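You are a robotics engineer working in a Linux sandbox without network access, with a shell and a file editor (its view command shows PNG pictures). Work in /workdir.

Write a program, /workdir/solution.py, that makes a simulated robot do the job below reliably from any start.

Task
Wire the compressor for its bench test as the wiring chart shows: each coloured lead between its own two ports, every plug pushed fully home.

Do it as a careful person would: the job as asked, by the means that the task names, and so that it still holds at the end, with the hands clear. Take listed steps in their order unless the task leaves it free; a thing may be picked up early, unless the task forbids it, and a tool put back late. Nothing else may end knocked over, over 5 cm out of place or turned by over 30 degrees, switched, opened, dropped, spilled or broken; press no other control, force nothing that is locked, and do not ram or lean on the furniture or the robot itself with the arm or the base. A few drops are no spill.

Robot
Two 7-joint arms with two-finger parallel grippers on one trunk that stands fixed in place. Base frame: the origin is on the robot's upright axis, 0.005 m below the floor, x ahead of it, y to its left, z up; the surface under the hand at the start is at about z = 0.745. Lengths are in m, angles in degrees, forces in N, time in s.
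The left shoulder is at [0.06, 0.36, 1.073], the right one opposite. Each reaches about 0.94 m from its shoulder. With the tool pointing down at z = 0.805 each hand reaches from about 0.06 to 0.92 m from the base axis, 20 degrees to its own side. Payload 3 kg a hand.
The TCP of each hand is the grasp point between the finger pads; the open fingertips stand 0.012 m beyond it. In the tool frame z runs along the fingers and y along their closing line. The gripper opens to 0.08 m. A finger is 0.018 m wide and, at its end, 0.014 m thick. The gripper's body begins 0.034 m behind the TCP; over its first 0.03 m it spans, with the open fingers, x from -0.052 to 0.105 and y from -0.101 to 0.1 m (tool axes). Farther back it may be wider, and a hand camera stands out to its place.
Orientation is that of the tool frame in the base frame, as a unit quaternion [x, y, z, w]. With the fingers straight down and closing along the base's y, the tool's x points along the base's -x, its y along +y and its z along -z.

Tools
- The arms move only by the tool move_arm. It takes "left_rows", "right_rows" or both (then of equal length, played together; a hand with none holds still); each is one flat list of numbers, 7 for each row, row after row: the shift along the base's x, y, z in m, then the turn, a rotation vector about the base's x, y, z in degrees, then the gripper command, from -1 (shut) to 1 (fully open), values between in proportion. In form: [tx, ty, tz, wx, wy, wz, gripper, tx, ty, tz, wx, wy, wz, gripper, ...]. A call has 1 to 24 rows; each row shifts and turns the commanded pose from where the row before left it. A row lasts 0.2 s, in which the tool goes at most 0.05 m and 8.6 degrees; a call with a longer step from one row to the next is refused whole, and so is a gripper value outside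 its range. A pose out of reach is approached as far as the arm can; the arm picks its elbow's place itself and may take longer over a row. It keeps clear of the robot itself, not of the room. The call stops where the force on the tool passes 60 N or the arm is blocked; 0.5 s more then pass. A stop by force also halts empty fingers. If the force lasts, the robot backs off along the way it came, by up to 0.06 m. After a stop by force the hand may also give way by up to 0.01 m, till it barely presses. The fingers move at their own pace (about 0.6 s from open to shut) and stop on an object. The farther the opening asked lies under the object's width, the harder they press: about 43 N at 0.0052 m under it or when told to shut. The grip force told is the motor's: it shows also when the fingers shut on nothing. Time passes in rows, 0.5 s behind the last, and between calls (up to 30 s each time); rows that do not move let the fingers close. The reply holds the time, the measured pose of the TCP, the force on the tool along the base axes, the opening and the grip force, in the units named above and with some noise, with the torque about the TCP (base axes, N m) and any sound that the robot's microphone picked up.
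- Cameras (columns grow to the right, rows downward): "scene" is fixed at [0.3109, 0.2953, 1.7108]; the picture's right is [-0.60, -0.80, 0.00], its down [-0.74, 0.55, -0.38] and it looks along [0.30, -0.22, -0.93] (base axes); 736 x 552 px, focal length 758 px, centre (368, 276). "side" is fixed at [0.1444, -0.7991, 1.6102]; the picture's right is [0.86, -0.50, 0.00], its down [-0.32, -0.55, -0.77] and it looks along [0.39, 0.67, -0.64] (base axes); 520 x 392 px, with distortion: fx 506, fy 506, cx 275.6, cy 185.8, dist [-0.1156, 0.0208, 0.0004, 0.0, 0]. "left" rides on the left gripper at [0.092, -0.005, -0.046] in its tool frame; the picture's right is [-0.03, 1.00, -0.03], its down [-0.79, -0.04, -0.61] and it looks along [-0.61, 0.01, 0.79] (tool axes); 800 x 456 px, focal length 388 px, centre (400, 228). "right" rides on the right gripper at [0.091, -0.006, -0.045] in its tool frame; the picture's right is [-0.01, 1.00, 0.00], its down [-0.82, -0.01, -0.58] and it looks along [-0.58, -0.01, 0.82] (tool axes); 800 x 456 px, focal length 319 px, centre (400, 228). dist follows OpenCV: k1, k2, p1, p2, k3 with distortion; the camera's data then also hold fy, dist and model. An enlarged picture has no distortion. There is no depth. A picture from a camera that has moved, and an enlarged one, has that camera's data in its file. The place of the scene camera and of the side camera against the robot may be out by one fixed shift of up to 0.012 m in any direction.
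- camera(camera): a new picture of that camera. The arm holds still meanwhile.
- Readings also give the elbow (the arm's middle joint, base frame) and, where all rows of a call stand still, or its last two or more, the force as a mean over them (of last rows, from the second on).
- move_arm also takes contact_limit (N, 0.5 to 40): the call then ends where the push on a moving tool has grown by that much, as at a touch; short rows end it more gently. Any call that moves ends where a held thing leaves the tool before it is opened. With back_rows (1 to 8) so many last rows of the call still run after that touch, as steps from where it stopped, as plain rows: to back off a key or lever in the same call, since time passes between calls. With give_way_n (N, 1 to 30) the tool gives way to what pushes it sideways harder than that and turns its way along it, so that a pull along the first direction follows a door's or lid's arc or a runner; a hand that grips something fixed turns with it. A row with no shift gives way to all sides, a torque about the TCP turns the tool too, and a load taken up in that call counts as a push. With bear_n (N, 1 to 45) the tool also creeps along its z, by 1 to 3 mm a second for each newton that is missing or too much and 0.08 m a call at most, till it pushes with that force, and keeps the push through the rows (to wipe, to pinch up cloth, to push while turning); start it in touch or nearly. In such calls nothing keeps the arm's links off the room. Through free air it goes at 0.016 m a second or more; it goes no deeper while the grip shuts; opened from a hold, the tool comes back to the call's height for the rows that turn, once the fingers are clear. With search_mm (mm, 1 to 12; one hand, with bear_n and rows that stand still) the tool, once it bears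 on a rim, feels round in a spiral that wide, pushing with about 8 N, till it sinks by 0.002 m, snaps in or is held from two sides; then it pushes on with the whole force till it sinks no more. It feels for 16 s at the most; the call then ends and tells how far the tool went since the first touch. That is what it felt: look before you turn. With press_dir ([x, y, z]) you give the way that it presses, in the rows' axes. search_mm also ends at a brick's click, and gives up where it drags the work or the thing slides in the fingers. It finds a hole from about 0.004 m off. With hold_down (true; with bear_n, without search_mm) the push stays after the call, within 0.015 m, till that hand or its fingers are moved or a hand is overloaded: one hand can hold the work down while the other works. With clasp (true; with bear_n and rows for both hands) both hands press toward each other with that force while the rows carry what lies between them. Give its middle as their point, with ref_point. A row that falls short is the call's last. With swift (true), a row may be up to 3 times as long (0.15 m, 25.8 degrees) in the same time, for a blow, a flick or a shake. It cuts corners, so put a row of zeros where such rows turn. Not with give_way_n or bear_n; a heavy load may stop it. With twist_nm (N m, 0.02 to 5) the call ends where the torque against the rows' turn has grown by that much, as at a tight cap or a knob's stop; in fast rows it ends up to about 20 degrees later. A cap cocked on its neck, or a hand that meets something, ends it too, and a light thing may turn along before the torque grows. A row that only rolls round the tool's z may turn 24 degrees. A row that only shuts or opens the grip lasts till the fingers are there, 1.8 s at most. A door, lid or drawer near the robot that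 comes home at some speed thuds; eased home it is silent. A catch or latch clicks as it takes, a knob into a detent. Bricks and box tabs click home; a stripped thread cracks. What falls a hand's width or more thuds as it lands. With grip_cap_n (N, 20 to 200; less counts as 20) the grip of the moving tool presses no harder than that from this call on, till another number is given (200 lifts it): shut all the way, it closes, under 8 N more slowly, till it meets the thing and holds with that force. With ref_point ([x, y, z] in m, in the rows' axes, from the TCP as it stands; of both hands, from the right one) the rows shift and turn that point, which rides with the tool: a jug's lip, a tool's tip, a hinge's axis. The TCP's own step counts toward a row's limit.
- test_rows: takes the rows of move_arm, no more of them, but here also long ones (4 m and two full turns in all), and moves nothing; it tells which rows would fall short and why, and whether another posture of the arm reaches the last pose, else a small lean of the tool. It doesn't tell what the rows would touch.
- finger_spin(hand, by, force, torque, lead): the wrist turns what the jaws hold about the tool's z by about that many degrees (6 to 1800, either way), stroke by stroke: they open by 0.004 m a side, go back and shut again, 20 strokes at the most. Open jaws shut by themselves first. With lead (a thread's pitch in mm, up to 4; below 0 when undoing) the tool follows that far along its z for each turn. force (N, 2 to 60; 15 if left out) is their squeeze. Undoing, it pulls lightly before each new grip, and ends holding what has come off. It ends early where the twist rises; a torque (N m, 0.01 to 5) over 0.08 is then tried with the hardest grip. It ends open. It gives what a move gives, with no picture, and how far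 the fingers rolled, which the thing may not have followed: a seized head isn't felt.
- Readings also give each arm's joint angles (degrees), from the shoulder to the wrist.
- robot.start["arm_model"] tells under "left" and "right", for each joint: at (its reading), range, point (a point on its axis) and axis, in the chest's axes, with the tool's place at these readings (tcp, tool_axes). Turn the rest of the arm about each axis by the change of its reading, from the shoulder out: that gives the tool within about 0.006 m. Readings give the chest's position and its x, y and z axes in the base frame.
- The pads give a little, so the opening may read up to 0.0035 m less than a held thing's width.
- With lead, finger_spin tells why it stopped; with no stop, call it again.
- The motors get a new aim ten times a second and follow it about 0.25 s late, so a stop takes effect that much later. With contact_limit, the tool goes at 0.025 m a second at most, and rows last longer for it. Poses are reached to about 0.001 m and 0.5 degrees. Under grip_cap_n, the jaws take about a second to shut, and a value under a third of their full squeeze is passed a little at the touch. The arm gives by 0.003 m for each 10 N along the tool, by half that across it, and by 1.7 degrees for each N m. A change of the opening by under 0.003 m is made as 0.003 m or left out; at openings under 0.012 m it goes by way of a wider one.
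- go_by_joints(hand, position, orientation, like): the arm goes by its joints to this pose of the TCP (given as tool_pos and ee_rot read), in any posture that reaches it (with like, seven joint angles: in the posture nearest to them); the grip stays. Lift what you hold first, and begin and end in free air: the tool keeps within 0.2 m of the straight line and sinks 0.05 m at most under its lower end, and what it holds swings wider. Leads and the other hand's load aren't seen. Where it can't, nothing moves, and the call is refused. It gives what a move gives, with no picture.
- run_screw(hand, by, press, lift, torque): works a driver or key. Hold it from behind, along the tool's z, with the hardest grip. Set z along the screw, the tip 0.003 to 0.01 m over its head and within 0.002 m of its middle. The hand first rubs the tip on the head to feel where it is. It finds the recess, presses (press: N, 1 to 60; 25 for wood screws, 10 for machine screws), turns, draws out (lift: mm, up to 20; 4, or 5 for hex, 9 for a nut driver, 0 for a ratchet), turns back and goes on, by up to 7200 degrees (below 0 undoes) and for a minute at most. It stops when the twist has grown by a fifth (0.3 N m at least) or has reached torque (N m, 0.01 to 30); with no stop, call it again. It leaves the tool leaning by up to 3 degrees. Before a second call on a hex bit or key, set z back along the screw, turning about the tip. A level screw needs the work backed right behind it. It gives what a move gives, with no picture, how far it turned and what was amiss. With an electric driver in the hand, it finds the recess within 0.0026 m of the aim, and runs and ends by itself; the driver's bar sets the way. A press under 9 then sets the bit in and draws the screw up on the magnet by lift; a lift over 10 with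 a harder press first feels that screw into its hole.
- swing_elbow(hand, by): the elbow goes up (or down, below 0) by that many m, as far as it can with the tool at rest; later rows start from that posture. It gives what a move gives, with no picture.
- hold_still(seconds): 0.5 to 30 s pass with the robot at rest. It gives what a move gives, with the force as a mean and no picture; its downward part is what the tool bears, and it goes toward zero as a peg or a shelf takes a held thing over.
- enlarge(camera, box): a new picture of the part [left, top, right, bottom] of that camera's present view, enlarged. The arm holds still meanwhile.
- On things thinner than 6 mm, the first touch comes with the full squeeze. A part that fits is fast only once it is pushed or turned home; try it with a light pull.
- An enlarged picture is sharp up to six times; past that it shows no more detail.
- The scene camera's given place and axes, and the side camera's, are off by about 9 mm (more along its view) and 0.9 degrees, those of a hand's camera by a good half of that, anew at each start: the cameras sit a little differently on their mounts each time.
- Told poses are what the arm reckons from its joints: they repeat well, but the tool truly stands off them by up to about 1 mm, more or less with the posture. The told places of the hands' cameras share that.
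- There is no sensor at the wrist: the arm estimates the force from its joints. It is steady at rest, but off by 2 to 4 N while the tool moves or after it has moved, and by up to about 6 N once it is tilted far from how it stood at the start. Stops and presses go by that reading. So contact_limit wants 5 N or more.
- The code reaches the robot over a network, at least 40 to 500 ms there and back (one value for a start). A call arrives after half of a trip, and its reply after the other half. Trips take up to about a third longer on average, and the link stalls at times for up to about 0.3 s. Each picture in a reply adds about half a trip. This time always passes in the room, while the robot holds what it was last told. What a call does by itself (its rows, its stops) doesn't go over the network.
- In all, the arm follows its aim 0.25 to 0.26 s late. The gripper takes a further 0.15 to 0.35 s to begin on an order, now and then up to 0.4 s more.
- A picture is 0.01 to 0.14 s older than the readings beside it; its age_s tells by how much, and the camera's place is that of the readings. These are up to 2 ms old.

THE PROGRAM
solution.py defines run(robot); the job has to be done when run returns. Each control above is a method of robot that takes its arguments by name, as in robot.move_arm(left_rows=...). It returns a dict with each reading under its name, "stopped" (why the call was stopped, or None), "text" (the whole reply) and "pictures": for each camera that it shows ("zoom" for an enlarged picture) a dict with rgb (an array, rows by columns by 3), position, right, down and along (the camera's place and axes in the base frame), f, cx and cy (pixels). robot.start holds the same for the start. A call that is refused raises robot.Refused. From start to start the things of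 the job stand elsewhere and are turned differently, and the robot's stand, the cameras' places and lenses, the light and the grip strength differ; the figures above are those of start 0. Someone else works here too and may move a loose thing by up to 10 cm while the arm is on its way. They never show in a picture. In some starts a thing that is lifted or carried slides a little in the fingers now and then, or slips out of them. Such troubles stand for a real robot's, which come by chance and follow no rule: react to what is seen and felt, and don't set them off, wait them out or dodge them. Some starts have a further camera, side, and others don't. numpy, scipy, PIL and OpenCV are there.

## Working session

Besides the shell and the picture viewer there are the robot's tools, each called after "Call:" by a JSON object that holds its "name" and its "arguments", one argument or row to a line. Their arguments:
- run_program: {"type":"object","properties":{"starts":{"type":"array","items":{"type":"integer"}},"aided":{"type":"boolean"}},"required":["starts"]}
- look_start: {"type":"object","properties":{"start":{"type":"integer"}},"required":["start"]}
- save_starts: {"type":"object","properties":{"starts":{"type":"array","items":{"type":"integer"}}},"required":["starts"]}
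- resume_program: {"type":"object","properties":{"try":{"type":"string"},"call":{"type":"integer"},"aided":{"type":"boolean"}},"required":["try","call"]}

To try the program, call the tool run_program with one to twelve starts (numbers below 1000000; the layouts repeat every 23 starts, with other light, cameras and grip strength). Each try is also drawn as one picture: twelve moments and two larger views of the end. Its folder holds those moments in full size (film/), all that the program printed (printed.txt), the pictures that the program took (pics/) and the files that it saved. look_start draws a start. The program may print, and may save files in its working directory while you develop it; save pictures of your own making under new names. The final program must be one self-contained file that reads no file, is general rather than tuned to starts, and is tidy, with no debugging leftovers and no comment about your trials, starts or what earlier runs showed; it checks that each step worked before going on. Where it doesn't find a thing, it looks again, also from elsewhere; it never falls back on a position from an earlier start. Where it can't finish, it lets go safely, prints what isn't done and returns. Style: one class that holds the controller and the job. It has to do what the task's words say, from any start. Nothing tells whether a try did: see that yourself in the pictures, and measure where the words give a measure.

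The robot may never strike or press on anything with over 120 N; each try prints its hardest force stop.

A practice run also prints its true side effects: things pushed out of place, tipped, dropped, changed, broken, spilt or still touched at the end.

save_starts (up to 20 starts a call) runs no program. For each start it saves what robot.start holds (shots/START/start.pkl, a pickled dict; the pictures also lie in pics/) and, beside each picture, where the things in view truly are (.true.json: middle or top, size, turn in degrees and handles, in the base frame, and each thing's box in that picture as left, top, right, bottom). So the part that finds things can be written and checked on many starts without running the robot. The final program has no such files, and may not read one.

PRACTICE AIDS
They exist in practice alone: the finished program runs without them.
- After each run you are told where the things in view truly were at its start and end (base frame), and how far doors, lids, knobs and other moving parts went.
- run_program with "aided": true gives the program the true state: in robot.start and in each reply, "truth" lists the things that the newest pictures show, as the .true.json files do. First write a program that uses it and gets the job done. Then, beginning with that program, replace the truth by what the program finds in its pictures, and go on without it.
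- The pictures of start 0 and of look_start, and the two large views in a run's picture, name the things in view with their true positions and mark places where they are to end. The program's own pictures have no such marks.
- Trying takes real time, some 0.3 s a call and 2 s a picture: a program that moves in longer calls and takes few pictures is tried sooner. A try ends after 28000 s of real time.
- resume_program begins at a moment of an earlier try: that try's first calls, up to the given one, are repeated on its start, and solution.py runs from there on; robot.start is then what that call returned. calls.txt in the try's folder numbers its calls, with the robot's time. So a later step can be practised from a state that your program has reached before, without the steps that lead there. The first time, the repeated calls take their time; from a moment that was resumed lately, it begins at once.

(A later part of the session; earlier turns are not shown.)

Call:
{"name": "run_program", "arguments": {
  "starts": [1,2,3,4,5,6,9,13,15,20,21,22]
}}

```text
start 1: the program ran to its end; ended at 3 s after 3 calls; force stops 0; side effects: none; picture: runs/007_start1/film.png
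truly, at the start (base frame, m): brown test lead middle [0.71, 0.206, 0.737]; brown test plug middle [0.687, 0.395, 0.741], turned 0.0 degrees; brown test plug middle [0.733, 0.017, 0.741], turned 3.0 degrees; black test lead middle [0.687, 0.031, 0.737]; black test plug middle [0.671, 0.295, 0.741], turned 8.0 degrees; black test plug middle [0.706, -0.232, 0.741], turned 9.0 degrees; blue test lead middle [0.666, 0.103, 0.738]; blue test plug middle [0.607, 0.334, 0.741], turned 15.0 degrees; blue test plug middle [0.715, -0.131, 0.741], turned -78.0 degrees; red test lead middle [0.716, -0.057, 0.737]; red test plug middle [0.692, 0.162, 0.741], turned 8.0 degrees; red test plug middle [0.742, -0.276, 0.741], turned 96.0 degrees; yellow test lead middle [0.584, 0.196, 0.738]; yellow test plug middle [0.571, 0.416, 0.741], turned 179.0 degrees; yellow test plug middle [0.595, -0.024, 0.741], turned -29.0 degrees; green test lead middle [0.587, 0.06, 0.736]
truly, at the end (base frame, m): brown test lead middle [0.71, 0.206, 0.737]; brown test plug middle [0.687, 0.395, 0.741], turned 0.0 degrees; brown test plug middle [0.733, 0.017, 0.741], turned 3.0 degrees; black test lead middle [0.687, 0.031, 0.737]; black test plug middle [0.671, 0.295, 0.741], turned 8.0 degrees; black test plug middle [0.706, -0.232, 0.741], turned 9.0 degrees; blue test lead middle [0.666, 0.103, 0.738]; blue test plug middle [0.607, 0.334, 0.741], turned 15.0 degrees; blue test plug middle [0.715, -0.131, 0.741], turned -78.0 degrees; red test lead middle [0.716, -0.057, 0.737]; red test plug middle [0.692, 0.162, 0.741], turned 8.0 degrees; red test plug middle [0.742, -0.276, 0.741], turned 96.0 degrees; yellow test lead middle [0.584, 0.196, 0.738]; yellow test plug middle [0.571,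 0.416, 0.741], turned 179.0 degrees; yellow test plug middle [0.595, -0.024, 0.741], turned -29.0 degrees; green test lead middle [0.587, 0.06, 0.736]

start 2: the program ran to its end; ended at 3 s after 3 calls; force stops 0; side effects: none; picture: runs/007_start2/film.png
truly, at the start (base frame, m): brown test lead middle [0.774, 0.25, 0.735]; brown test plug middle [0.823, 0.433, 0.739], turned -22.0 degrees; brown test plug middle [0.725, 0.068, 0.739], turned -20.0 degrees; black test lead middle [0.707, 0.119, 0.735]; black test plug middle [0.72, 0.383, 0.739], turned 2.0 degrees; black test plug middle [0.693, -0.145, 0.739], turned 10.0 degrees; blue test lead middle [0.654, 0.114, 0.735]; blue test plug middle [0.664, 0.353, 0.739], turned 4.0 degrees; blue test plug middle [0.644, -0.125, 0.739], turned 5.0 degrees; red test lead middle [0.571, 0.067, 0.736]; red test plug middle [0.548, 0.285, 0.739], turned 95.0 degrees; red test plug middle [0.601, -0.15, 0.739], turned 10.0 degrees; yellow test lead middle [0.618, 0.176, 0.735]; yellow test plug middle [0.624, 0.395, 0.739], turned -1.0 degrees; yellow test plug middle [0.611, -0.043, 0.739], turned -1.0 degrees; green test lead middle [0.549, 0.058, 0.735]
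truly, at the end (base frame, m): brown test lead middle [0.774, 0.25, 0.735]; brown test plug middle [0.823, 0.433, 0.739], turned -22.0 degrees; brown test plug middle [0.725, 0.068, 0.739], turned -20.0 degrees; black test lead middle [0.707, 0.119, 0.735]; black test plug middle [0.72, 0.383, 0.739], turned 2.0 degrees; black test plug middle [0.693, -0.145, 0.739], turned 10.0 degrees; blue test lead middle [0.654, 0.114, 0.735]; blue test plug middle [0.664, 0.353, 0.739], turned 4.0 degrees; blue test plug middle [0.644, -0.125, 0.739], turned 5.0 degrees; red test lead middle [0.571, 0.067, 0.736]; red test plug middle [0.548, 0.285, 0.739], turned 95.0 degrees; red test plug middle [0.601, -0.15, 0.739], turned 10.0 degrees; yellow test lead middle [0.618, 0.176, 0.735]; yellow test plug middle [0.624, 0.395, 0.739], turned -1.0 degrees; yellow test plug middle [0.611, -0.043, 0.739], turned -1.0 degrees; green test lead middle [0.549, 0.058, 0.735]

start 3: the program ran to its end; ended at 48 s after 34 calls; force stops 0; side effects: none; picture: runs/007_start3/film.png
truly, at the start (base frame, m): brown test lead middle [0.745, 0.223, 0.747]; brown test plug middle [0.771, 0.411, 0.748], turned -12.0 degrees; brown test plug middle [0.696, 0.04, 0.752], turned -165.0 degrees; black test lead middle [0.691, 0.062, 0.744]; black test plug middle [0.665, 0.326, 0.748], turned 9.0 degrees; black test plug middle [0.72, -0.201, 0.748], turned 17.0 degrees; blue test lead middle [0.719, 0.25, 0.744]; blue test plug middle [0.731, 0.488, 0.748], turned -11.0 degrees; blue test plug middle [0.715, 0.012, 0.748], turned 2.0 degrees; red test lead middle [0.601, 0.039, 0.744]; red test plug middle [0.623, 0.257, 0.748], turned 20.0 degrees; red test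 plug middle [0.585, -0.181, 0.748], turned -28.0 degrees; yellow test lead middle [0.575, 0.329, 0.745]; yellow test plug middle [0.574, 0.549, 0.748], turned 179.0 degrees; yellow test plug middle [0.579, 0.109, 0.749], turned -76.0 degrees; green test lead middle [0.587, 0.162, 0.745]
truly, at the end (base frame, m): brown test lead middle [0.745, 0.223, 0.747]; brown test plug middle [0.771, 0.411, 0.748], turned -12.0 degrees; brown test plug middle [0.696, 0.04, 0.752], turned -165.0 degrees; black test lead middle [0.691, 0.062, 0.744]; black test plug middle [0.665, 0.326, 0.748], turned 9.0 degrees; black test plug middle [0.72, -0.201, 0.748], turned 17.0 degrees; blue test lead middle [0.719, 0.25, 0.744]; blue test plug middle [0.731, 0.488, 0.748], turned -11.0 degrees; blue test plug middle [0.715, 0.012, 0.748], turned 2.0 degrees; red test lead middle [0.601, 0.039, 0.744]; red test plug middle [0.623, 0.257, 0.748], turned 20.0 degrees; red test plug middle [0.585, -0.181, 0.748], turned -28.0 degrees; yellow test lead middle [0.575, 0.329, 0.745]; yellow test plug middle [0.574, 0.549, 0.748], turned 179.0 degrees; yellow test plug middle [0.579, 0.109, 0.749], turned -76.0 degrees; green test lead middle [0.587, 0.162, 0.745]

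start 4: the program ran to its end; ended at 55 s after 34 calls; force stops 0; side effects: none; picture: runs/007_start4/film.png
truly, at the start (base frame, m): brown test lead middle [0.736, 0.141, 0.745]; brown test plug middle [0.7, 0.326, 0.749], turned 4.0 degrees; brown test plug middle [0.771, -0.045, 0.749], turned 8.0 degrees; black test lead middle [0.721, 0.02, 0.747]; black test plug middle [0.639, 0.263, 0.749], turned 26.0 degrees; black test plug middle [0.737, -0.229, 0.749], turned -24.0 degrees; blue test lead middle [0.689, 0.112, 0.746]; blue test plug middle [0.659, 0.343, 0.749], turned 22.0 degrees; blue test plug middle [0.699, -0.124, 0.749], turned 13.0 degrees; red test lead middle [0.648, -0.011, 0.745]; red test plug middle [0.611, 0.205, 0.749], turned 11.0 degrees; red test plug middle [0.686, -0.227, 0.749], turned 11.0 degrees; yellow test lead middle [0.529, 0.12, 0.745]; yellow test plug middle [0.465, 0.329, 0.749], turned 18.0 degrees; yellow test plug middle [0.594, -0.09, 0.749], turned 19.0 degrees; green test lead middle [0.577, 0.155, 0.745]
truly, at the end (base frame, m): brown test lead middle [0.736, 0.141, 0.745]; brown test plug middle [0.7, 0.326, 0.749], turned 4.0 degrees; brown test plug middle [0.771, -0.045, 0.749], turned 8.0 degrees; black test lead middle [0.721, 0.02, 0.747]; black test plug middle [0.639, 0.263, 0.749], turned 26.0 degrees; black test plug middle [0.737, -0.229, 0.749], turned -24.0 degrees; blue test lead middle [0.689, 0.112, 0.746]; blue test plug middle [0.659, 0.343, 0.749], turned 22.0 degrees; blue test plug middle [0.699, -0.124, 0.749], turned 13.0 degrees; red test lead middle [0.648, -0.011, 0.745]; red test plug middle [0.611, 0.205, 0.749], turned 11.0 degrees; red test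 plug middle [0.686, -0.227, 0.749], turned 11.0 degrees; yellow test lead middle [0.529, 0.12, 0.745]; yellow test plug middle [0.465, 0.329, 0.749], turned 18.0 degrees; yellow test plug middle [0.594, -0.09, 0.749], turned 19.0 degrees; green test lead middle [0.577, 0.155, 0.745]

start 5: the program ran to its end; ended at 48 s after 34 calls; force stops 0; side effects: none; picture: runs/007_start5/film.png
truly, at the start (base frame, m): brown test lead middle [0.714, 0.234, 0.746]; brown test plug middle [0.684, 0.421, 0.748], turned -172.0 degrees; brown test plug middle [0.739, 0.047, 0.748], turned 115.0 degrees; black test lead middle [0.712, 0.074, 0.747]; black test plug middle [0.762, 0.333, 0.748], turned -16.0 degrees; black test plug middle [0.678, -0.189, 0.748], turned 174.0 degrees; blue test lead middle [0.714, 0.184, 0.745]; blue test plug middle [0.745, 0.42, 0.748], turned -14.0 degrees; blue test plug middle [0.709, -0.054, 0.748], turned -180.0 degrees; red test lead middle [0.61, -0.048, 0.744]; red test plug middle [0.606, 0.171, 0.748], turned 2.0 degrees; red test plug middle [0.614, -0.268, 0.748], turned 4.0 degrees; yellow test lead middle [0.551, 0.225, 0.744]; yellow test plug middle [0.54, 0.444, 0.748], turned 4.0 degrees; yellow test plug middle [0.563, 0.006, 0.748], turned 5.0 degrees; green test lead middle [0.53, 0.045, 0.744]
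truly, at the end (base frame, m): brown test lead middle [0.714, 0.234, 0.746]; brown test plug middle [0.684, 0.421, 0.748], turned -172.0 degrees; brown test plug middle [0.739, 0.047, 0.748], turned 115.0 degrees; black test lead middle [0.712, 0.074, 0.747]; black test plug middle [0.762, 0.333, 0.748], turned -16.0 degrees; black test plug middle [0.678, -0.189, 0.748], turned 174.0 degrees; blue test lead middle [0.714, 0.184, 0.745]; blue test plug middle [0.745, 0.42, 0.748], turned -14.0 degrees; blue test plug middle [0.709, -0.054, 0.748], turned -180.0 degrees; red test lead middle [0.61, -0.048, 0.744]; red test plug middle [0.606, 0.171, 0.748], turned 2.0 degrees; red test plug middle [0.614, -0.268, 0.748], turned 4.0 degrees; yellow test lead middle [0.551, 0.225, 0.744]; yellow test plug middle [0.54, 0.444, 0.748], turned 4.0 degrees; yellow test plug middle [0.563, 0.006, 0.748], turned 5.0 degrees; green test lead middle [0.53, 0.045, 0.744]

start 6: the program ran to its end; ended at 48 s after 34 calls; force stops 0; side effects: none; picture: runs/007_start6/film.png
truly, at the start (base frame, m): brown test lead middle [0.737, 0.073, 0.753]; brown test plug middle [0.73, 0.262, 0.755], turned 0.0 degrees; brown test plug middle [0.732, -0.116, 0.755], turned 175.0 degrees; black test lead middle [0.749, 0.107, 0.751]; black test plug middle [0.805, 0.364, 0.755], turned -16.0 degrees; black test plug middle [0.68, -0.143, 0.755], turned 178.0 degrees; blue test lead middle [0.66, 0.076, 0.752]; blue test plug middle [0.681, 0.314, 0.755], turned 11.0 degrees; blue test plug middle [0.64, -0.163, 0.755], turned 4.0 degrees; red test lead middle [0.624, -0.081, 0.752]; red test plug middle [0.621, 0.138, 0.755], turned 2.0 degrees; red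 test plug middle [0.628, -0.301, 0.755], turned 1.0 degrees; yellow test lead middle [0.604, 0.165, 0.753]; yellow test plug middle [0.612, 0.383, 0.756], turned 174.0 degrees; yellow test plug middle [0.632, -0.048, 0.756], turned 22.0 degrees; green test lead middle [0.577, -0.073, 0.753]
truly, at the end (base frame, m): brown test lead middle [0.737, 0.073, 0.753]; brown test plug middle [0.73, 0.262, 0.755], turned 0.0 degrees; brown test plug middle [0.732, -0.116, 0.755], turned 175.0 degrees; black test lead middle [0.749, 0.107, 0.751]; black test plug middle [0.805, 0.364, 0.755], turned -16.0 degrees; black test plug middle [0.68, -0.143, 0.755], turned 178.0 degrees; blue test lead middle [0.66, 0.076, 0.752]; blue test plug middle [0.681, 0.314, 0.755], turned 11.0 degrees; blue test plug middle [0.64, -0.163, 0.755], turned 4.0 degrees; red test lead middle [0.624, -0.081, 0.752]; red test plug middle [0.621, 0.138, 0.755], turned 2.0 degrees; red test plug middle [0.628, -0.301, 0.755], turned 1.0 degrees; yellow test lead middle [0.604, 0.165, 0.753]; yellow test plug middle [0.612, 0.383, 0.756], turned 174.0 degrees; yellow test plug middle [0.632, -0.048, 0.756], turned 22.0 degrees; green test lead middle [0.577, -0.073, 0.753]

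start 9: the program ran to its end; ended at 3 s after 3 calls; force stops 0; side effects: none; picture: runs/007_start9/film.png
truly, at the start (base frame, m): brown test lead middle [0.723, 0.274, 0.738]; brown test plug middle [0.703, 0.463, 0.742], turned 3.0 degrees; brown test plug middle [0.742, 0.085, 0.742], turned -7.0 degrees; black test lead middle [0.683, 0.071, 0.741]; black test plug middle [0.661, 0.336, 0.742], turned 0.0 degrees; black test plug middle [0.674, -0.192, 0.742], turned 167.0 degrees; blue test lead middle [0.7, 0.114, 0.739]; blue test plug middle [0.75, 0.351, 0.742], turned -19.0 degrees; blue test plug middle [0.643, -0.12, 0.742], turned 160.0 degrees; red test lead middle [0.595, 0.026, 0.738]; red test plug middle [0.598, 0.247, 0.742], turned -180.0 degrees; red test plug middle [0.592, -0.196, 0.742], turned 16.0 degrees; yellow test lead middle [0.537, 0.132, 0.739]; yellow test plug middle [0.48, 0.346, 0.742], turned -170.0 degrees; yellow test plug middle [0.583, -0.083, 0.743], turned -27.0 degrees; green test lead middle [0.596, 0.199, 0.739]
truly, at the end (base frame, m): brown test lead middle [0.723, 0.274, 0.738]; brown test plug middle [0.703, 0.463, 0.742], turned 3.0 degrees; brown test plug middle [0.742, 0.085, 0.742], turned -7.0 degrees; black test lead middle [0.683, 0.071, 0.741]; black test plug middle [0.661, 0.336, 0.742], turned 0.0 degrees; black test plug middle [0.674, -0.192, 0.742], turned 167.0 degrees; blue test lead middle [0.7, 0.114, 0.739]; blue test plug middle [0.75, 0.351, 0.742], turned -19.0 degrees; blue test plug middle [0.643, -0.12, 0.742], turned 160.0 degrees; red test lead middle [0.595, 0.026, 0.738]; red test plug middle [0.598, 0.247, 0.742], turned -180.0 degrees; red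 test plug middle [0.592, -0.196, 0.742], turned 16.0 degrees; yellow test lead middle [0.537, 0.132, 0.739]; yellow test plug middle [0.48, 0.346, 0.742], turned -170.0 degrees; yellow test plug middle [0.583, -0.083, 0.743], turned -27.0 degrees; green test lead middle [0.596, 0.199, 0.739]

start 13: the program ran to its end; ended at 46 s after 34 calls; force stops 0; side effects: none; picture: runs/007_start13/film.png
truly, at the start (base frame, m): brown test lead middle [0.748, 0.13, 0.737]; brown test plug middle [0.736, 0.319, 0.741], turned -7.0 degrees; brown test plug middle [0.76, -0.06, 0.741], turned -3.0 degrees; black test lead middle [0.715, 0.181, 0.738]; black test plug middle [0.709, 0.445, 0.741], turned -82.0 degrees; black test plug middle [0.708, -0.083, 0.741], turned 9.0 degrees; blue test lead middle [0.711, 0.273, 0.738]; blue test plug middle [0.728, 0.51, 0.741], turned -9.0 degrees; blue test plug middle [0.682, 0.037, 0.741], turned 170.0 degrees; red test lead middle [0.74, -0.025, 0.738]; red test plug middle [0.761, 0.193, 0.741], turned -38.0 degrees; red test plug middle [0.72, -0.244, 0.741], turned -172.0 degrees; yellow test lead middle [0.584, 0.167, 0.737]; yellow test plug middle [0.58, 0.386, 0.741], turned 5.0 degrees; yellow test plug middle [0.547, -0.046, 0.741], turned -23.0 degrees; green test lead middle [0.612, 0.137, 0.737]
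truly, at the end (base frame, m): brown test lead middle [0.748, 0.13, 0.737]; brown test plug middle [0.736, 0.319, 0.741], turned -7.0 degrees; brown test plug middle [0.76, -0.06, 0.741], turned -3.0 degrees; black test lead middle [0.715, 0.181, 0.738]; black test plug middle [0.709, 0.445, 0.741], turned -82.0 degrees; black test plug middle [0.708, -0.083, 0.741], turned 9.0 degrees; blue test lead middle [0.711, 0.273, 0.738]; blue test plug middle [0.728, 0.51, 0.741], turned -9.0 degrees; blue test plug middle [0.682, 0.037, 0.741], turned 170.0 degrees; red test lead middle [0.74, -0.025, 0.738]; red test plug middle [0.761, 0.193, 0.741], turned -38.0 degrees; red test plug middle [0.72, -0.244, 0.741], turned -172.0 degrees; yellow test lead middle [0.584, 0.167, 0.737]; yellow test plug middle [0.58, 0.386, 0.741], turned 5.0 degrees; yellow test plug middle [0.547, -0.046, 0.741], turned -23.0 degrees; green test lead middle [0.612, 0.137, 0.737]

start 15: the program ran to its end; ended at 43 s after 34 calls; force stops 0; side effects: none; picture: runs/007_start15/film.png
truly, at the start (base frame, m): brown test lead middle [0.696, 0.256, 0.751]; brown test plug middle [0.669, 0.446, 0.756], turned 4.0 degrees; brown test plug middle [0.722, 0.065, 0.756], turned 7.0 degrees; black test lead middle [0.653, 0.216, 0.751]; black test plug middle [0.604, 0.479, 0.756], turned 26.0 degrees; black test plug middle [0.701, -0.046, 0.756], turned 37.0 degrees; blue test lead middle [0.737, 0.093, 0.751]; blue test plug middle [0.72, 0.335, 0.756], turned 26.0 degrees; blue test plug middle [0.753, -0.148, 0.756], turned 22.0 degrees; red test lead middle [0.559, 0.096, 0.751]; red test plug middle [0.478, 0.302, 0.756], turned 13.0 degrees; red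 test plug middle [0.636, -0.111, 0.756], turned 19.0 degrees; yellow test lead middle [0.614, 0.246, 0.751]; yellow test plug middle [0.564, 0.462, 0.756], turned 19.0 degrees; yellow test plug middle [0.664, 0.03, 0.756], turned 23.0 degrees; green test lead middle [0.554, 0.063, 0.752]
truly, at the end (base frame, m): brown test lead middle [0.696, 0.256, 0.751]; brown test plug middle [0.669, 0.446, 0.756], turned 4.0 degrees; brown test plug middle [0.722, 0.065, 0.756], turned 7.0 degrees; black test lead middle [0.653, 0.216, 0.751]; black test plug middle [0.604, 0.479, 0.756], turned 26.0 degrees; black test plug middle [0.701, -0.046, 0.756], turned 37.0 degrees; blue test lead middle [0.737, 0.093, 0.751]; blue test plug middle [0.72, 0.335, 0.756], turned 26.0 degrees; blue test plug middle [0.753, -0.148, 0.756], turned 22.0 degrees; red test lead middle [0.559, 0.096, 0.751]; red test plug middle [0.478, 0.302, 0.756], turned 13.0 degrees; red test plug middle [0.636, -0.111, 0.756], turned 19.0 degrees; yellow test lead middle [0.614, 0.246, 0.751]; yellow test plug middle [0.564, 0.462, 0.756], turned 19.0 degrees; yellow test plug middle [0.664, 0.03, 0.756], turned 23.0 degrees; green test lead middle [0.554, 0.063, 0.752]

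start 20: the program ran to its end; ended at 50 s after 34 calls; force stops 0; side effects: none; picture: runs/007_start20/film.png
truly, at the start (base frame, m): brown test lead middle [0.734, 0.136, 0.75]; brown test plug middle [0.701, 0.322, 0.753], turned -180.0 degrees; brown test plug middle [0.779, -0.048, 0.753], turned 13.0 degrees; black test lead middle [0.732, 0.14, 0.749]; black test plug middle [0.722, 0.404, 0.753], turned -3.0 degrees; black test plug middle [0.742, -0.124, 0.753], turned -2.0 degrees; blue test lead middle [0.749, 0.275, 0.749]; blue test plug middle [0.732, 0.515, 0.753], turned 5.0 degrees; blue test plug middle [0.766, 0.036, 0.753], turned 13.0 degrees; red test lead middle [0.616, 0.051, 0.749]; red test plug middle [0.596, 0.254, 0.753], turned -21.0 degrees; red test plug middle [0.689, -0.15, 0.753], turned 8.0 degrees; yellow test lead middle [0.544, 0.277, 0.749]; yellow test plug middle [0.559, 0.497, 0.753], turned -3.0 degrees; yellow test plug middle [0.528, 0.058, 0.753], turned -2.0 degrees; green test lead middle [0.619, 0.074, 0.75]
truly, at the end (base frame, m): brown test lead middle [0.734, 0.136, 0.75]; brown test plug middle [0.701, 0.322, 0.753], turned -180.0 degrees; brown test plug middle [0.779, -0.048, 0.753], turned 13.0 degrees; black test lead middle [0.732, 0.14, 0.749]; black test plug middle [0.722, 0.404, 0.753], turned -3.0 degrees; black test plug middle [0.742, -0.124, 0.753], turned -2.0 degrees; blue test lead middle [0.749, 0.275, 0.749]; blue test plug middle [0.732, 0.515, 0.753], turned 5.0 degrees; blue test plug middle [0.766, 0.036, 0.753], turned 13.0 degrees; red test lead middle [0.616, 0.051, 0.749]; red test plug middle [0.596, 0.254, 0.753], turned -21.0 degrees; red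 test plug middle [0.689, -0.15, 0.753], turned 8.0 degrees; yellow test lead middle [0.544, 0.277, 0.749]; yellow test plug middle [0.559, 0.497, 0.753], turned -3.0 degrees; yellow test plug middle [0.528, 0.058, 0.753], turned -2.0 degrees; green test lead middle [0.619, 0.074, 0.75]

start 21: the program ran to its end; ended at 46 s after 34 calls; force stops 1, the hardest at 60 N; side effects: none; picture: runs/007_start21/film.png
truly, at the start (base frame, m): brown test lead middle [0.723, 0.14, 0.749]; brown test plug middle [0.702, 0.33, 0.753], turned 2.0 degrees; brown test plug middle [0.744, -0.05, 0.753], turned 4.0 degrees; black test lead middle [0.683, 0.06, 0.749]; black test plug middle [0.641, 0.322, 0.753], turned 7.0 degrees; black test plug middle [0.735, -0.2, 0.753], turned 20.0 degrees; blue test lead middle [0.661, 0.211, 0.75]; blue test plug middle [0.638, 0.447, 0.753], turned -176.0 degrees; blue test plug middle [0.611, -0.015, 0.753], turned -40.0 degrees; red test lead middle [0.624, 0.026, 0.749]; red test plug middle [0.594, 0.245, 0.753], turned 94.0 degrees; red test plug middle [0.654, -0.193, 0.753], turned 12.0 degrees; yellow test lead middle [0.588, 0.196, 0.749]; yellow test plug middle [0.586, 0.417, 0.753], turned 3.0 degrees; yellow test plug middle [0.589, -0.025, 0.753], turned 0.0 degrees; green test lead middle [0.526, 0.073, 0.749]
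truly, at the end (base frame, m): brown test lead middle [0.723, 0.14, 0.749]; brown test plug middle [0.702, 0.33, 0.753], turned 2.0 degrees; brown test plug middle [0.744, -0.05, 0.753], turned 4.0 degrees; black test lead middle [0.683, 0.06, 0.749]; black test plug middle [0.641, 0.322, 0.753], turned 7.0 degrees; black test plug middle [0.735, -0.2, 0.753], turned 20.0 degrees; blue test lead middle [0.661, 0.211, 0.75]; blue test plug middle [0.638, 0.447, 0.753], turned -176.0 degrees; blue test plug middle [0.611, -0.015, 0.753], turned -40.0 degrees; red test lead middle [0.624, 0.026, 0.749]; red test plug middle [0.594, 0.245, 0.753], turned 94.0 degrees; red test plug middle [0.654, -0.193, 0.753], turned 12.0 degrees; yellow test lead middle [0.588, 0.196, 0.749]; yellow test plug middle [0.586, 0.417, 0.753], turned 3.0 degrees; yellow test plug middle [0.589, -0.025, 0.753], turned 0.0 degrees; green test lead middle [0.526, 0.073, 0.749]

start 22: the program ran to its end; ended at 41 s after 34 calls; force stops 0; side effects: none; picture: runs/007_start22/film.png
truly, at the start (base frame, m): brown test lead middle [0.744, 0.316, 0.745]; brown test plug middle [0.743, 0.505, 0.748], turned -7.0 degrees; brown test plug middle [0.745, 0.127, 0.748], turned -5.0 degrees; black test lead middle [0.711, 0.098, 0.745]; black test plug middle [0.674, 0.359, 0.748], turned 12.0 degrees; black test plug middle [0.748, -0.164, 0.748], turned 17.0 degrees; blue test lead middle [0.663, 0.214, 0.745]; blue test plug middle [0.662, 0.454, 0.748], turned 0.0 degrees; blue test plug middle [0.667, -0.024, 0.748], turned 0.0 degrees; red test lead middle [0.664, -0.002, 0.746]; red test plug middle [0.584, 0.197, 0.749], turned -54.0 degrees; red test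 plug middle [0.692, -0.218, 0.748], turned 46.0 degrees; yellow test lead middle [0.541, 0.277, 0.745]; yellow test plug middle [0.491, 0.491, 0.748], turned 14.0 degrees; yellow test plug middle [0.591, 0.064, 0.748], turned 15.0 degrees; green test lead middle [0.602, 0.183, 0.744]
truly, at the end (base frame, m): brown test lead middle [0.744, 0.316, 0.745]; brown test plug middle [0.743, 0.505, 0.748], turned -7.0 degrees; brown test plug middle [0.745, 0.127, 0.748], turned -5.0 degrees; black test lead middle [0.711, 0.098, 0.745]; black test plug middle [0.674, 0.359, 0.748], turned 12.0 degrees; black test plug middle [0.748, -0.164, 0.748], turned 17.0 degrees; blue test lead middle [0.663, 0.214, 0.745]; blue test plug middle [0.662, 0.454, 0.748], turned 0.0 degrees; blue test plug middle [0.667, -0.024, 0.748], turned 0.0 degrees; red test lead middle [0.664, -0.002, 0.746]; red test plug middle [0.584, 0.197, 0.749], turned -54.0 degrees; red test plug middle [0.692, -0.218, 0.748], turned 46.0 degrees; yellow test lead middle [0.541, 0.277, 0.745]; yellow test plug middle [0.491, 0.491, 0.748], turned 14.0 degrees; yellow test plug middle [0.591, 0.064, 0.748], turned 15.0 degrees; green test lead middle [0.602, 0.183, 0.744]
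```

```bash
cd /workdir && ls -la && cat src/a_head.py && cat e4.py
```

```text
total 80
drwxr-xr-x  8 agent agent 4096 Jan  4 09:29 .
drwxr-xr-x 22 root  root  4096 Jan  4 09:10 ..
-rw-r--r--  1 agent agent 2000 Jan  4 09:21 base.py
-rw-r--r--  1 agent agent 1094 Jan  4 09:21 e1.py
-rw-r--r--  1 agent agent 1632 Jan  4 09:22 e2.py
-rw-r--r--  1 agent agent 2129 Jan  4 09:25 e3.py
-rw-r--r--  1 agent agent 3535 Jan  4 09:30 e4.py
-rw-r--r--  1 agent agent  679 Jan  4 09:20 mont.py
drwxr-xr-x  2 agent agent 4096 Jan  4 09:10 pics
drwxr-xr-x 18 agent agent 4096 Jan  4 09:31 runs
drwxr-xr-x 42 agent agent 4096 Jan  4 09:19 shots
-rw-r--r--  1 agent agent 8309 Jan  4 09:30 solution.py
drwxr-xr-x  2 agent agent 4096 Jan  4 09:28 src
drwxr-xr-x  3 agent agent 4096 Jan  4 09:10 start0
-rw-r--r--  1 agent agent 2714 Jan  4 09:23 t1.py
-rw-r--r--  1 agent agent 1799 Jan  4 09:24 t2.py
-rw-r--r--  1 agent agent 1657 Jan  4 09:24 t3.py
drwxr-xr-x  2 agent agent 4096 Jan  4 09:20 v
"""Wire the compressor for its bench test."""
from types import SimpleNamespace as Record

import cv2
import numpy as np
from scipy import ndimage
from scipy.optimize import least_squares
from scipy.spatial.transform import Rotation

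HANDS = {"left": 1, "right": -1}
UP = np.array([0.0, 0.0, 1.0])
BOXES = (3, 2, 3, 4)
RING_RADIUS = 0.011
PORT_HEIGHT = 0.030
TABLE_GUESS = 0.745


def level(heading):
    """Horizontal unit vector of a heading in degrees."""
    return np.array([np.cos(np.radians(heading)), np.sin(np.radians(heading)), 0.0])


def tool_axes(angles):
    """Tool axes for (heading of the camera's side, lean of the fingers toward it, roll about the heading)."""
    heading, lean, roll = angles
    return Rotation.from_euler("ZXY", [heading, 180 + roll, lean], degrees=True).as_matrix()


def project(view, points):
    """Pixel indices (column, row) of points in a view."""
    local = (points - view.position) @ view.axes
    return view.centre + view.f * local[..., :2] / np.maximum(local[..., 2:], 1e-3)


def rays(view, pixels):
    """Directions of the sight lines through pixels."""
    flat = (np.asarray(pixels) - view.centre) / view.f
    return np.concatenate([flat, np.ones_like(flat[..., :1])], axis=-1) @ view.axes.T


def sample(image, pixels):
    """The image's values at a grid of pixels, NaN outside it."""
    pixels = pixels.astype(np.float32)
    return cv2.remap(image, pixels[..., 0], pixels[..., 1], cv2.INTER_LINEAR, borderValue=(np.nan,) * 4)


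def ring_scores(view, middle, across, half_size, cell):
    """How much each point of an upright patch looks like a port; returns the points and their scores."""
    a, b = np.meshgrid(*(np.arange(-round(h / cell), round(h / cell) + 1) * cell for h in half_size))
    points = middle + a[..., None] * across + b[..., None] * UP
    patch = sample(view.grey, project(view, points))
    reach = round(1.25 * RING_RADIUS / cell)
    radius = np.hypot(*np.mgrid[-reach:reach + 1, -reach:reach + 1]) * cell / RING_RADIUS
    model = np.interp(radius, [0.12, 0.38, 0.55, 0.71, 0.92, 1.08], [0, 1, 1, 0, 0, 1]).astype(np.float32)
    scores = np.pad(cv2.matchTemplate(np.nan_to_num(patch), model, cv2.TM_CCOEFF_NORMED), reach)
    scores[ndimage.maximum_filter(np.isnan(patch), 2 * reach + 1)] = 0
    return points, scores


def spot_ports(view):
    """Rough places of everything in a view that looks like a port, as rows of x, y, z and score."""
    height = TABLE_GUESS + PORT_HEIGHT
    found = []
    for distance in 0.14 * 1.08 ** np.arange(18):
        middle = np.array([view.position[0] + distance, view.position[1], height])
        points, scores = ring_scores(view, middle, level(90), (0.32, 0.035), 0.001)
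        peaks = (scores > 0.6) & (scores == ndimage.maximum_filter(scores, 15))
        for point, score in zip(points[peaks], scores[peaks]):
            sight = point - view.position
            found.append([*(view.position + sight * (height - view.position[2]) / sight[2]), score])
    return found


def port_row(spots):
    """The twelve ports, left to right, from spots that lie in one line and in the boxes' pattern; else None."""
    kept = []
    for spot in sorted(spots, key=lambda s: -s[3]):
        if all(np.hypot(spot[0] - k[0], spot[1] - k[1]) > 0.022 for k in kept):
            kept.append(spot)
    if len(kept) < sum(BOXES):
        return None
    kept = np.array(kept)
    lines = [np.abs((kept[:, :3] - spot[:3]) @ level(yaw)) < 0.012 for spot in kept for yaw in range(-20, 21)]
    row = kept[max(lines, key=lambda near: np.sum(kept[near, 3] ** 4))]
    row = row[:sum(BOXES), :3]
    row = row[np.argsort(-row[:, 1])]
    gaps = -np.diff(row[:, 1])
    if len(row) < sum(BOXES) or list(np.flatnonzero(gaps > 1.4 * np.median(gaps)) + 1) != list(np.cumsum(BOXES)[:-1]):
        return None
    return row


def locate_port(view, port, across):
    """The pixel of the port's middle, looked for near where it is expected; None if it doesn't show."""
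    cell = 0.0004
    points, scores = ring_scores(view, port, across, (0.030, 0.036), cell)
    row, column = np.unravel_index(np.argmax(scores), scores.shape)
    around = scores[row - 1:row + 2, column - 1:column + 2]
    if scores[row, column] < 0.75 or around.min() <= 0:
        return None
    a, b = ((s[0] - s[2]) / (2 * (s[0] - 2 * s[1] + s[2])) for s in (around[1], around[:, 1]))
    return project(view, points[row, column] + cell * (a * across + b * UP))


def remount(view, mount):
    """The view with its camera shifted, turned and refocused by the seven numbers of mount."""
    return Record(**{**vars(view), "position": view.position + view.axes @ mount[:3], "f": view.f * (1 + mount[6]),
                     "axes": view.axes @ Rotation.from_rotvec(mount[3:6]).as_matrix()})
import pickle,time
np.set_printoptions(precision=4,suppress=True,linewidth=200)
class W:
    def __init__(s,robot):
        s.robot=robot; s.reading=robot.start; s.aim={}; s.grip={h:1. for h in HANDS}; s.log=[]
        for h in HANDS:
            s.aim[h]=np.r_[0,0,0,180.*HANDS[h],0,0]; s.aim[h]=s.measured(h)
    def measured(s,h):
        hd,roll,lean=(Rotation.from_quat(s.reading[h+'_ee_rot'])*Rotation.from_euler('x',180,degrees=True)).as_euler('ZXY',degrees=True)
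        hd=s.aim[h][3]+(hd-s.aim[h][3]+180)%360-180
        return np.r_[s.reading[h+'_tool_pos'],hd,-lean,roll]
    def go(s,goals,step=0.045,**k):
        n=max(int(np.ceil(max(np.linalg.norm((g-s.aim[h])[:3])/step,np.linalg.norm((g-s.aim[h])[3:])/7,1))) for h,g in goals.items())
        rows={}
        for h,g in goals.items():
            P=np.linspace(s.aim[h],g,n+1)
            rows[h]=[[*(b[:3]-a[:3]),*Rotation.from_matrix(tool_axes(b[3:])@tool_axes(a[3:]).T).as_rotvec(degrees=True),s.grip[h]] for a,b in zip(P,P[1:])]
        for i in range(0,n,24):
            s.reading=s.robot.move_arm(**{h+'_rows':np.ravel(r[i:i+24]).tolist() for h,r in rows.items()},**k)
        for h,g in goals.items():
            s.aim[h]=np.array(g,float); m=s.measured(h); e=m-g
            if np.abs(e[:3]).max()>0.003 and not k: print(h,np.round(g,3),'err',(e[:3]*1000).round(1),e[3:].round(1),s.reading[h+'_joint angles'],s.reading[h+'_ft_force'],{k:v for k,v in s.reading.items() if not k.startswith(('left_','right_','chest')) and 'joints allow' not in k and v and k not in('text','truth','pictures','clock')})
            if s.reading['stopped']: s.aim[h]=m
    def look(s,h,tag):
        P=s.robot.camera(camera=h)['pictures'][h]
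        s.log.append((tag,h,s.measured(h)))
        return Record(grey=cv2.cvtColor(P['rgb'],cv2.COLOR_RGB2GRAY).astype('f'),position=P['position'],axes=np.column_stack([P['right'],P['down'],P['along']]),f=P['f'],centre=np.array([P['cx'],P['cy']])-.5)
def run(robot):
    w=W(robot); out={'log':w.log}
    try:
        w.go({'left':np.r_[0.6,0.27,0.95,180,-5,0],'right':np.r_[0.6,-0.13,0.95,-180,-5,0]})
        V={h:w.look(h,'first') for h in HANDS}
        row=port_row(spot_ports(V['left'])+spot_ports(V['right']))
        if row is None: return
        d=row[0]-row[-1]; yaw=np.degrees(np.arctan2(d[1],d[0]))-90; ax=level(yaw); ay=level(yaw+90); O=row[0]-UP*PORT_HEIGHT
        def B(x,y,z,hd,l,r): return np.r_[O+x*ax+y*ay+z*UP,hd+yaw,l,r]
        w.go({'left':B(-.12,-.13,.36,180,-25,0),'right':B(-.2,-.55,.3,-180,-5,0)}); w.look('left','chart')
        park={'left':np.r_[0.42,0.40,1.05,90,10,0],'right':np.r_[0.42,-0.36,1.05,-90,10,0]}
        for h,sg in HANDS.items():
            o='left' if h=='right' else 'right'; y=-0.12 if h=='left' else -0.42
            for i,(x,dy,z,hd,l,r) in enumerate([(-.06,0,.12,180,-8,0),(-.07,-.02,.12,135,0,-10),(-.15,-.03,.11,90,5,-30),(-.10,-.07,.10,90,20,-10),(-.11,-.06,.10,50,22,-22)]):
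                w.go({h:B(x,y+sg*dy,z,sg*hd,l,sg*r),**({o:np.r_[park[o][:3],w.aim[o][3:]]} if i==0 else {})}); w.look(h,'cal')
            w.grip[h]=-.5
            w.go({h:B(-.37,y,.032,sg*90,20,0)}); w.go({h:B(-.37,y,-.015,sg*90,20,0)},step=0.003,contact_limit=6); out['touch'+h]=(w.measured(h),w.reading[h+'_ft_force'])
            w.grip[h]=1
            w.go({h:B(-.3,y,.25,sg*60,15,0)}) if h=='right' else w.go({h:park[h]})
        w.go({'left':B(-.15,-.02,.32,0,18,0),'right':B(-.15,-.48,.32,0,18,0)})
        for h in HANDS: w.look(h,'s1')
    finally: pickle.dump(out,open('log.pkl','wb'))
```

```bash
cd /workdir && ls runs && ls runs/007_start21 runs/007_start21/pics && cat runs/007_start21/calls.txt | cut -c1-200 && cut -c1-400 runs/007_start21/printed.txt | head -60
```

```text
003_start0
004_start0
005_start0
006_start14
007_start1
007_start13
007_start15
007_start2
007_start20
007_start21
007_start22
007_start3
007_start4
007_start5
007_start6
007_start9
runs/007_start21:
calls.txt
film
film.png
log.pkl
pics
printed.txt
solution.py

runs/007_start21/pics:
000_left.json
000_left.png
000_right.json
000_right.png
000_scene.json
000_scene.png
000_side.json
000_side.png
002_left.json
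002_left.png
003_right.json
003_right.png
005_left.json
005_left.png
008_left.json
008_left.png
010_left.json
010_left.png
013_left.json
013_left.png
015_left.json
015_left.png
017_left.json
017_left.png
024_right.json
024_right.png
026_right.json
026_right.png
028_right.json
028_right.png
031_right.json
031_right.png
033_right.json
033_right.png
040_left.json
040_left.png
041_right.json
041_right.png
1 2.1 s move_arm
2 2.3 s camera
3 2.6 s camera
4 4.4 s move_arm
5 4.5 s camera
6 6.5 s move_arm
7 6.8 s camera
8 8.9 s move_arm
9 9.1 s camera
10 11.6 s move_arm
11 11.8 s camera
12 13.3 s move_arm
13 13.5 s camera
14 15.8 s move_arm
15 15.9 s camera
16 18.1 s move_arm
17 20.2 s move_arm
18 22.6 s move_arm
19 25.8 s move_arm
20 26.0 s camera
21 28.2 s move_arm
22 28.4 s camera
23 30.7 s move_arm
24 30.9 s camera
25 32.5 s move_arm
26 32.7 s camera
27 34.7 s move_arm
28 34.9 s camera
29 37.1 s move_arm
30 39.3 s move_arm
31 41.5 s move_arm
32 44.9 s move_arm
33 45.1 s camera
34 45.3 s camera
```

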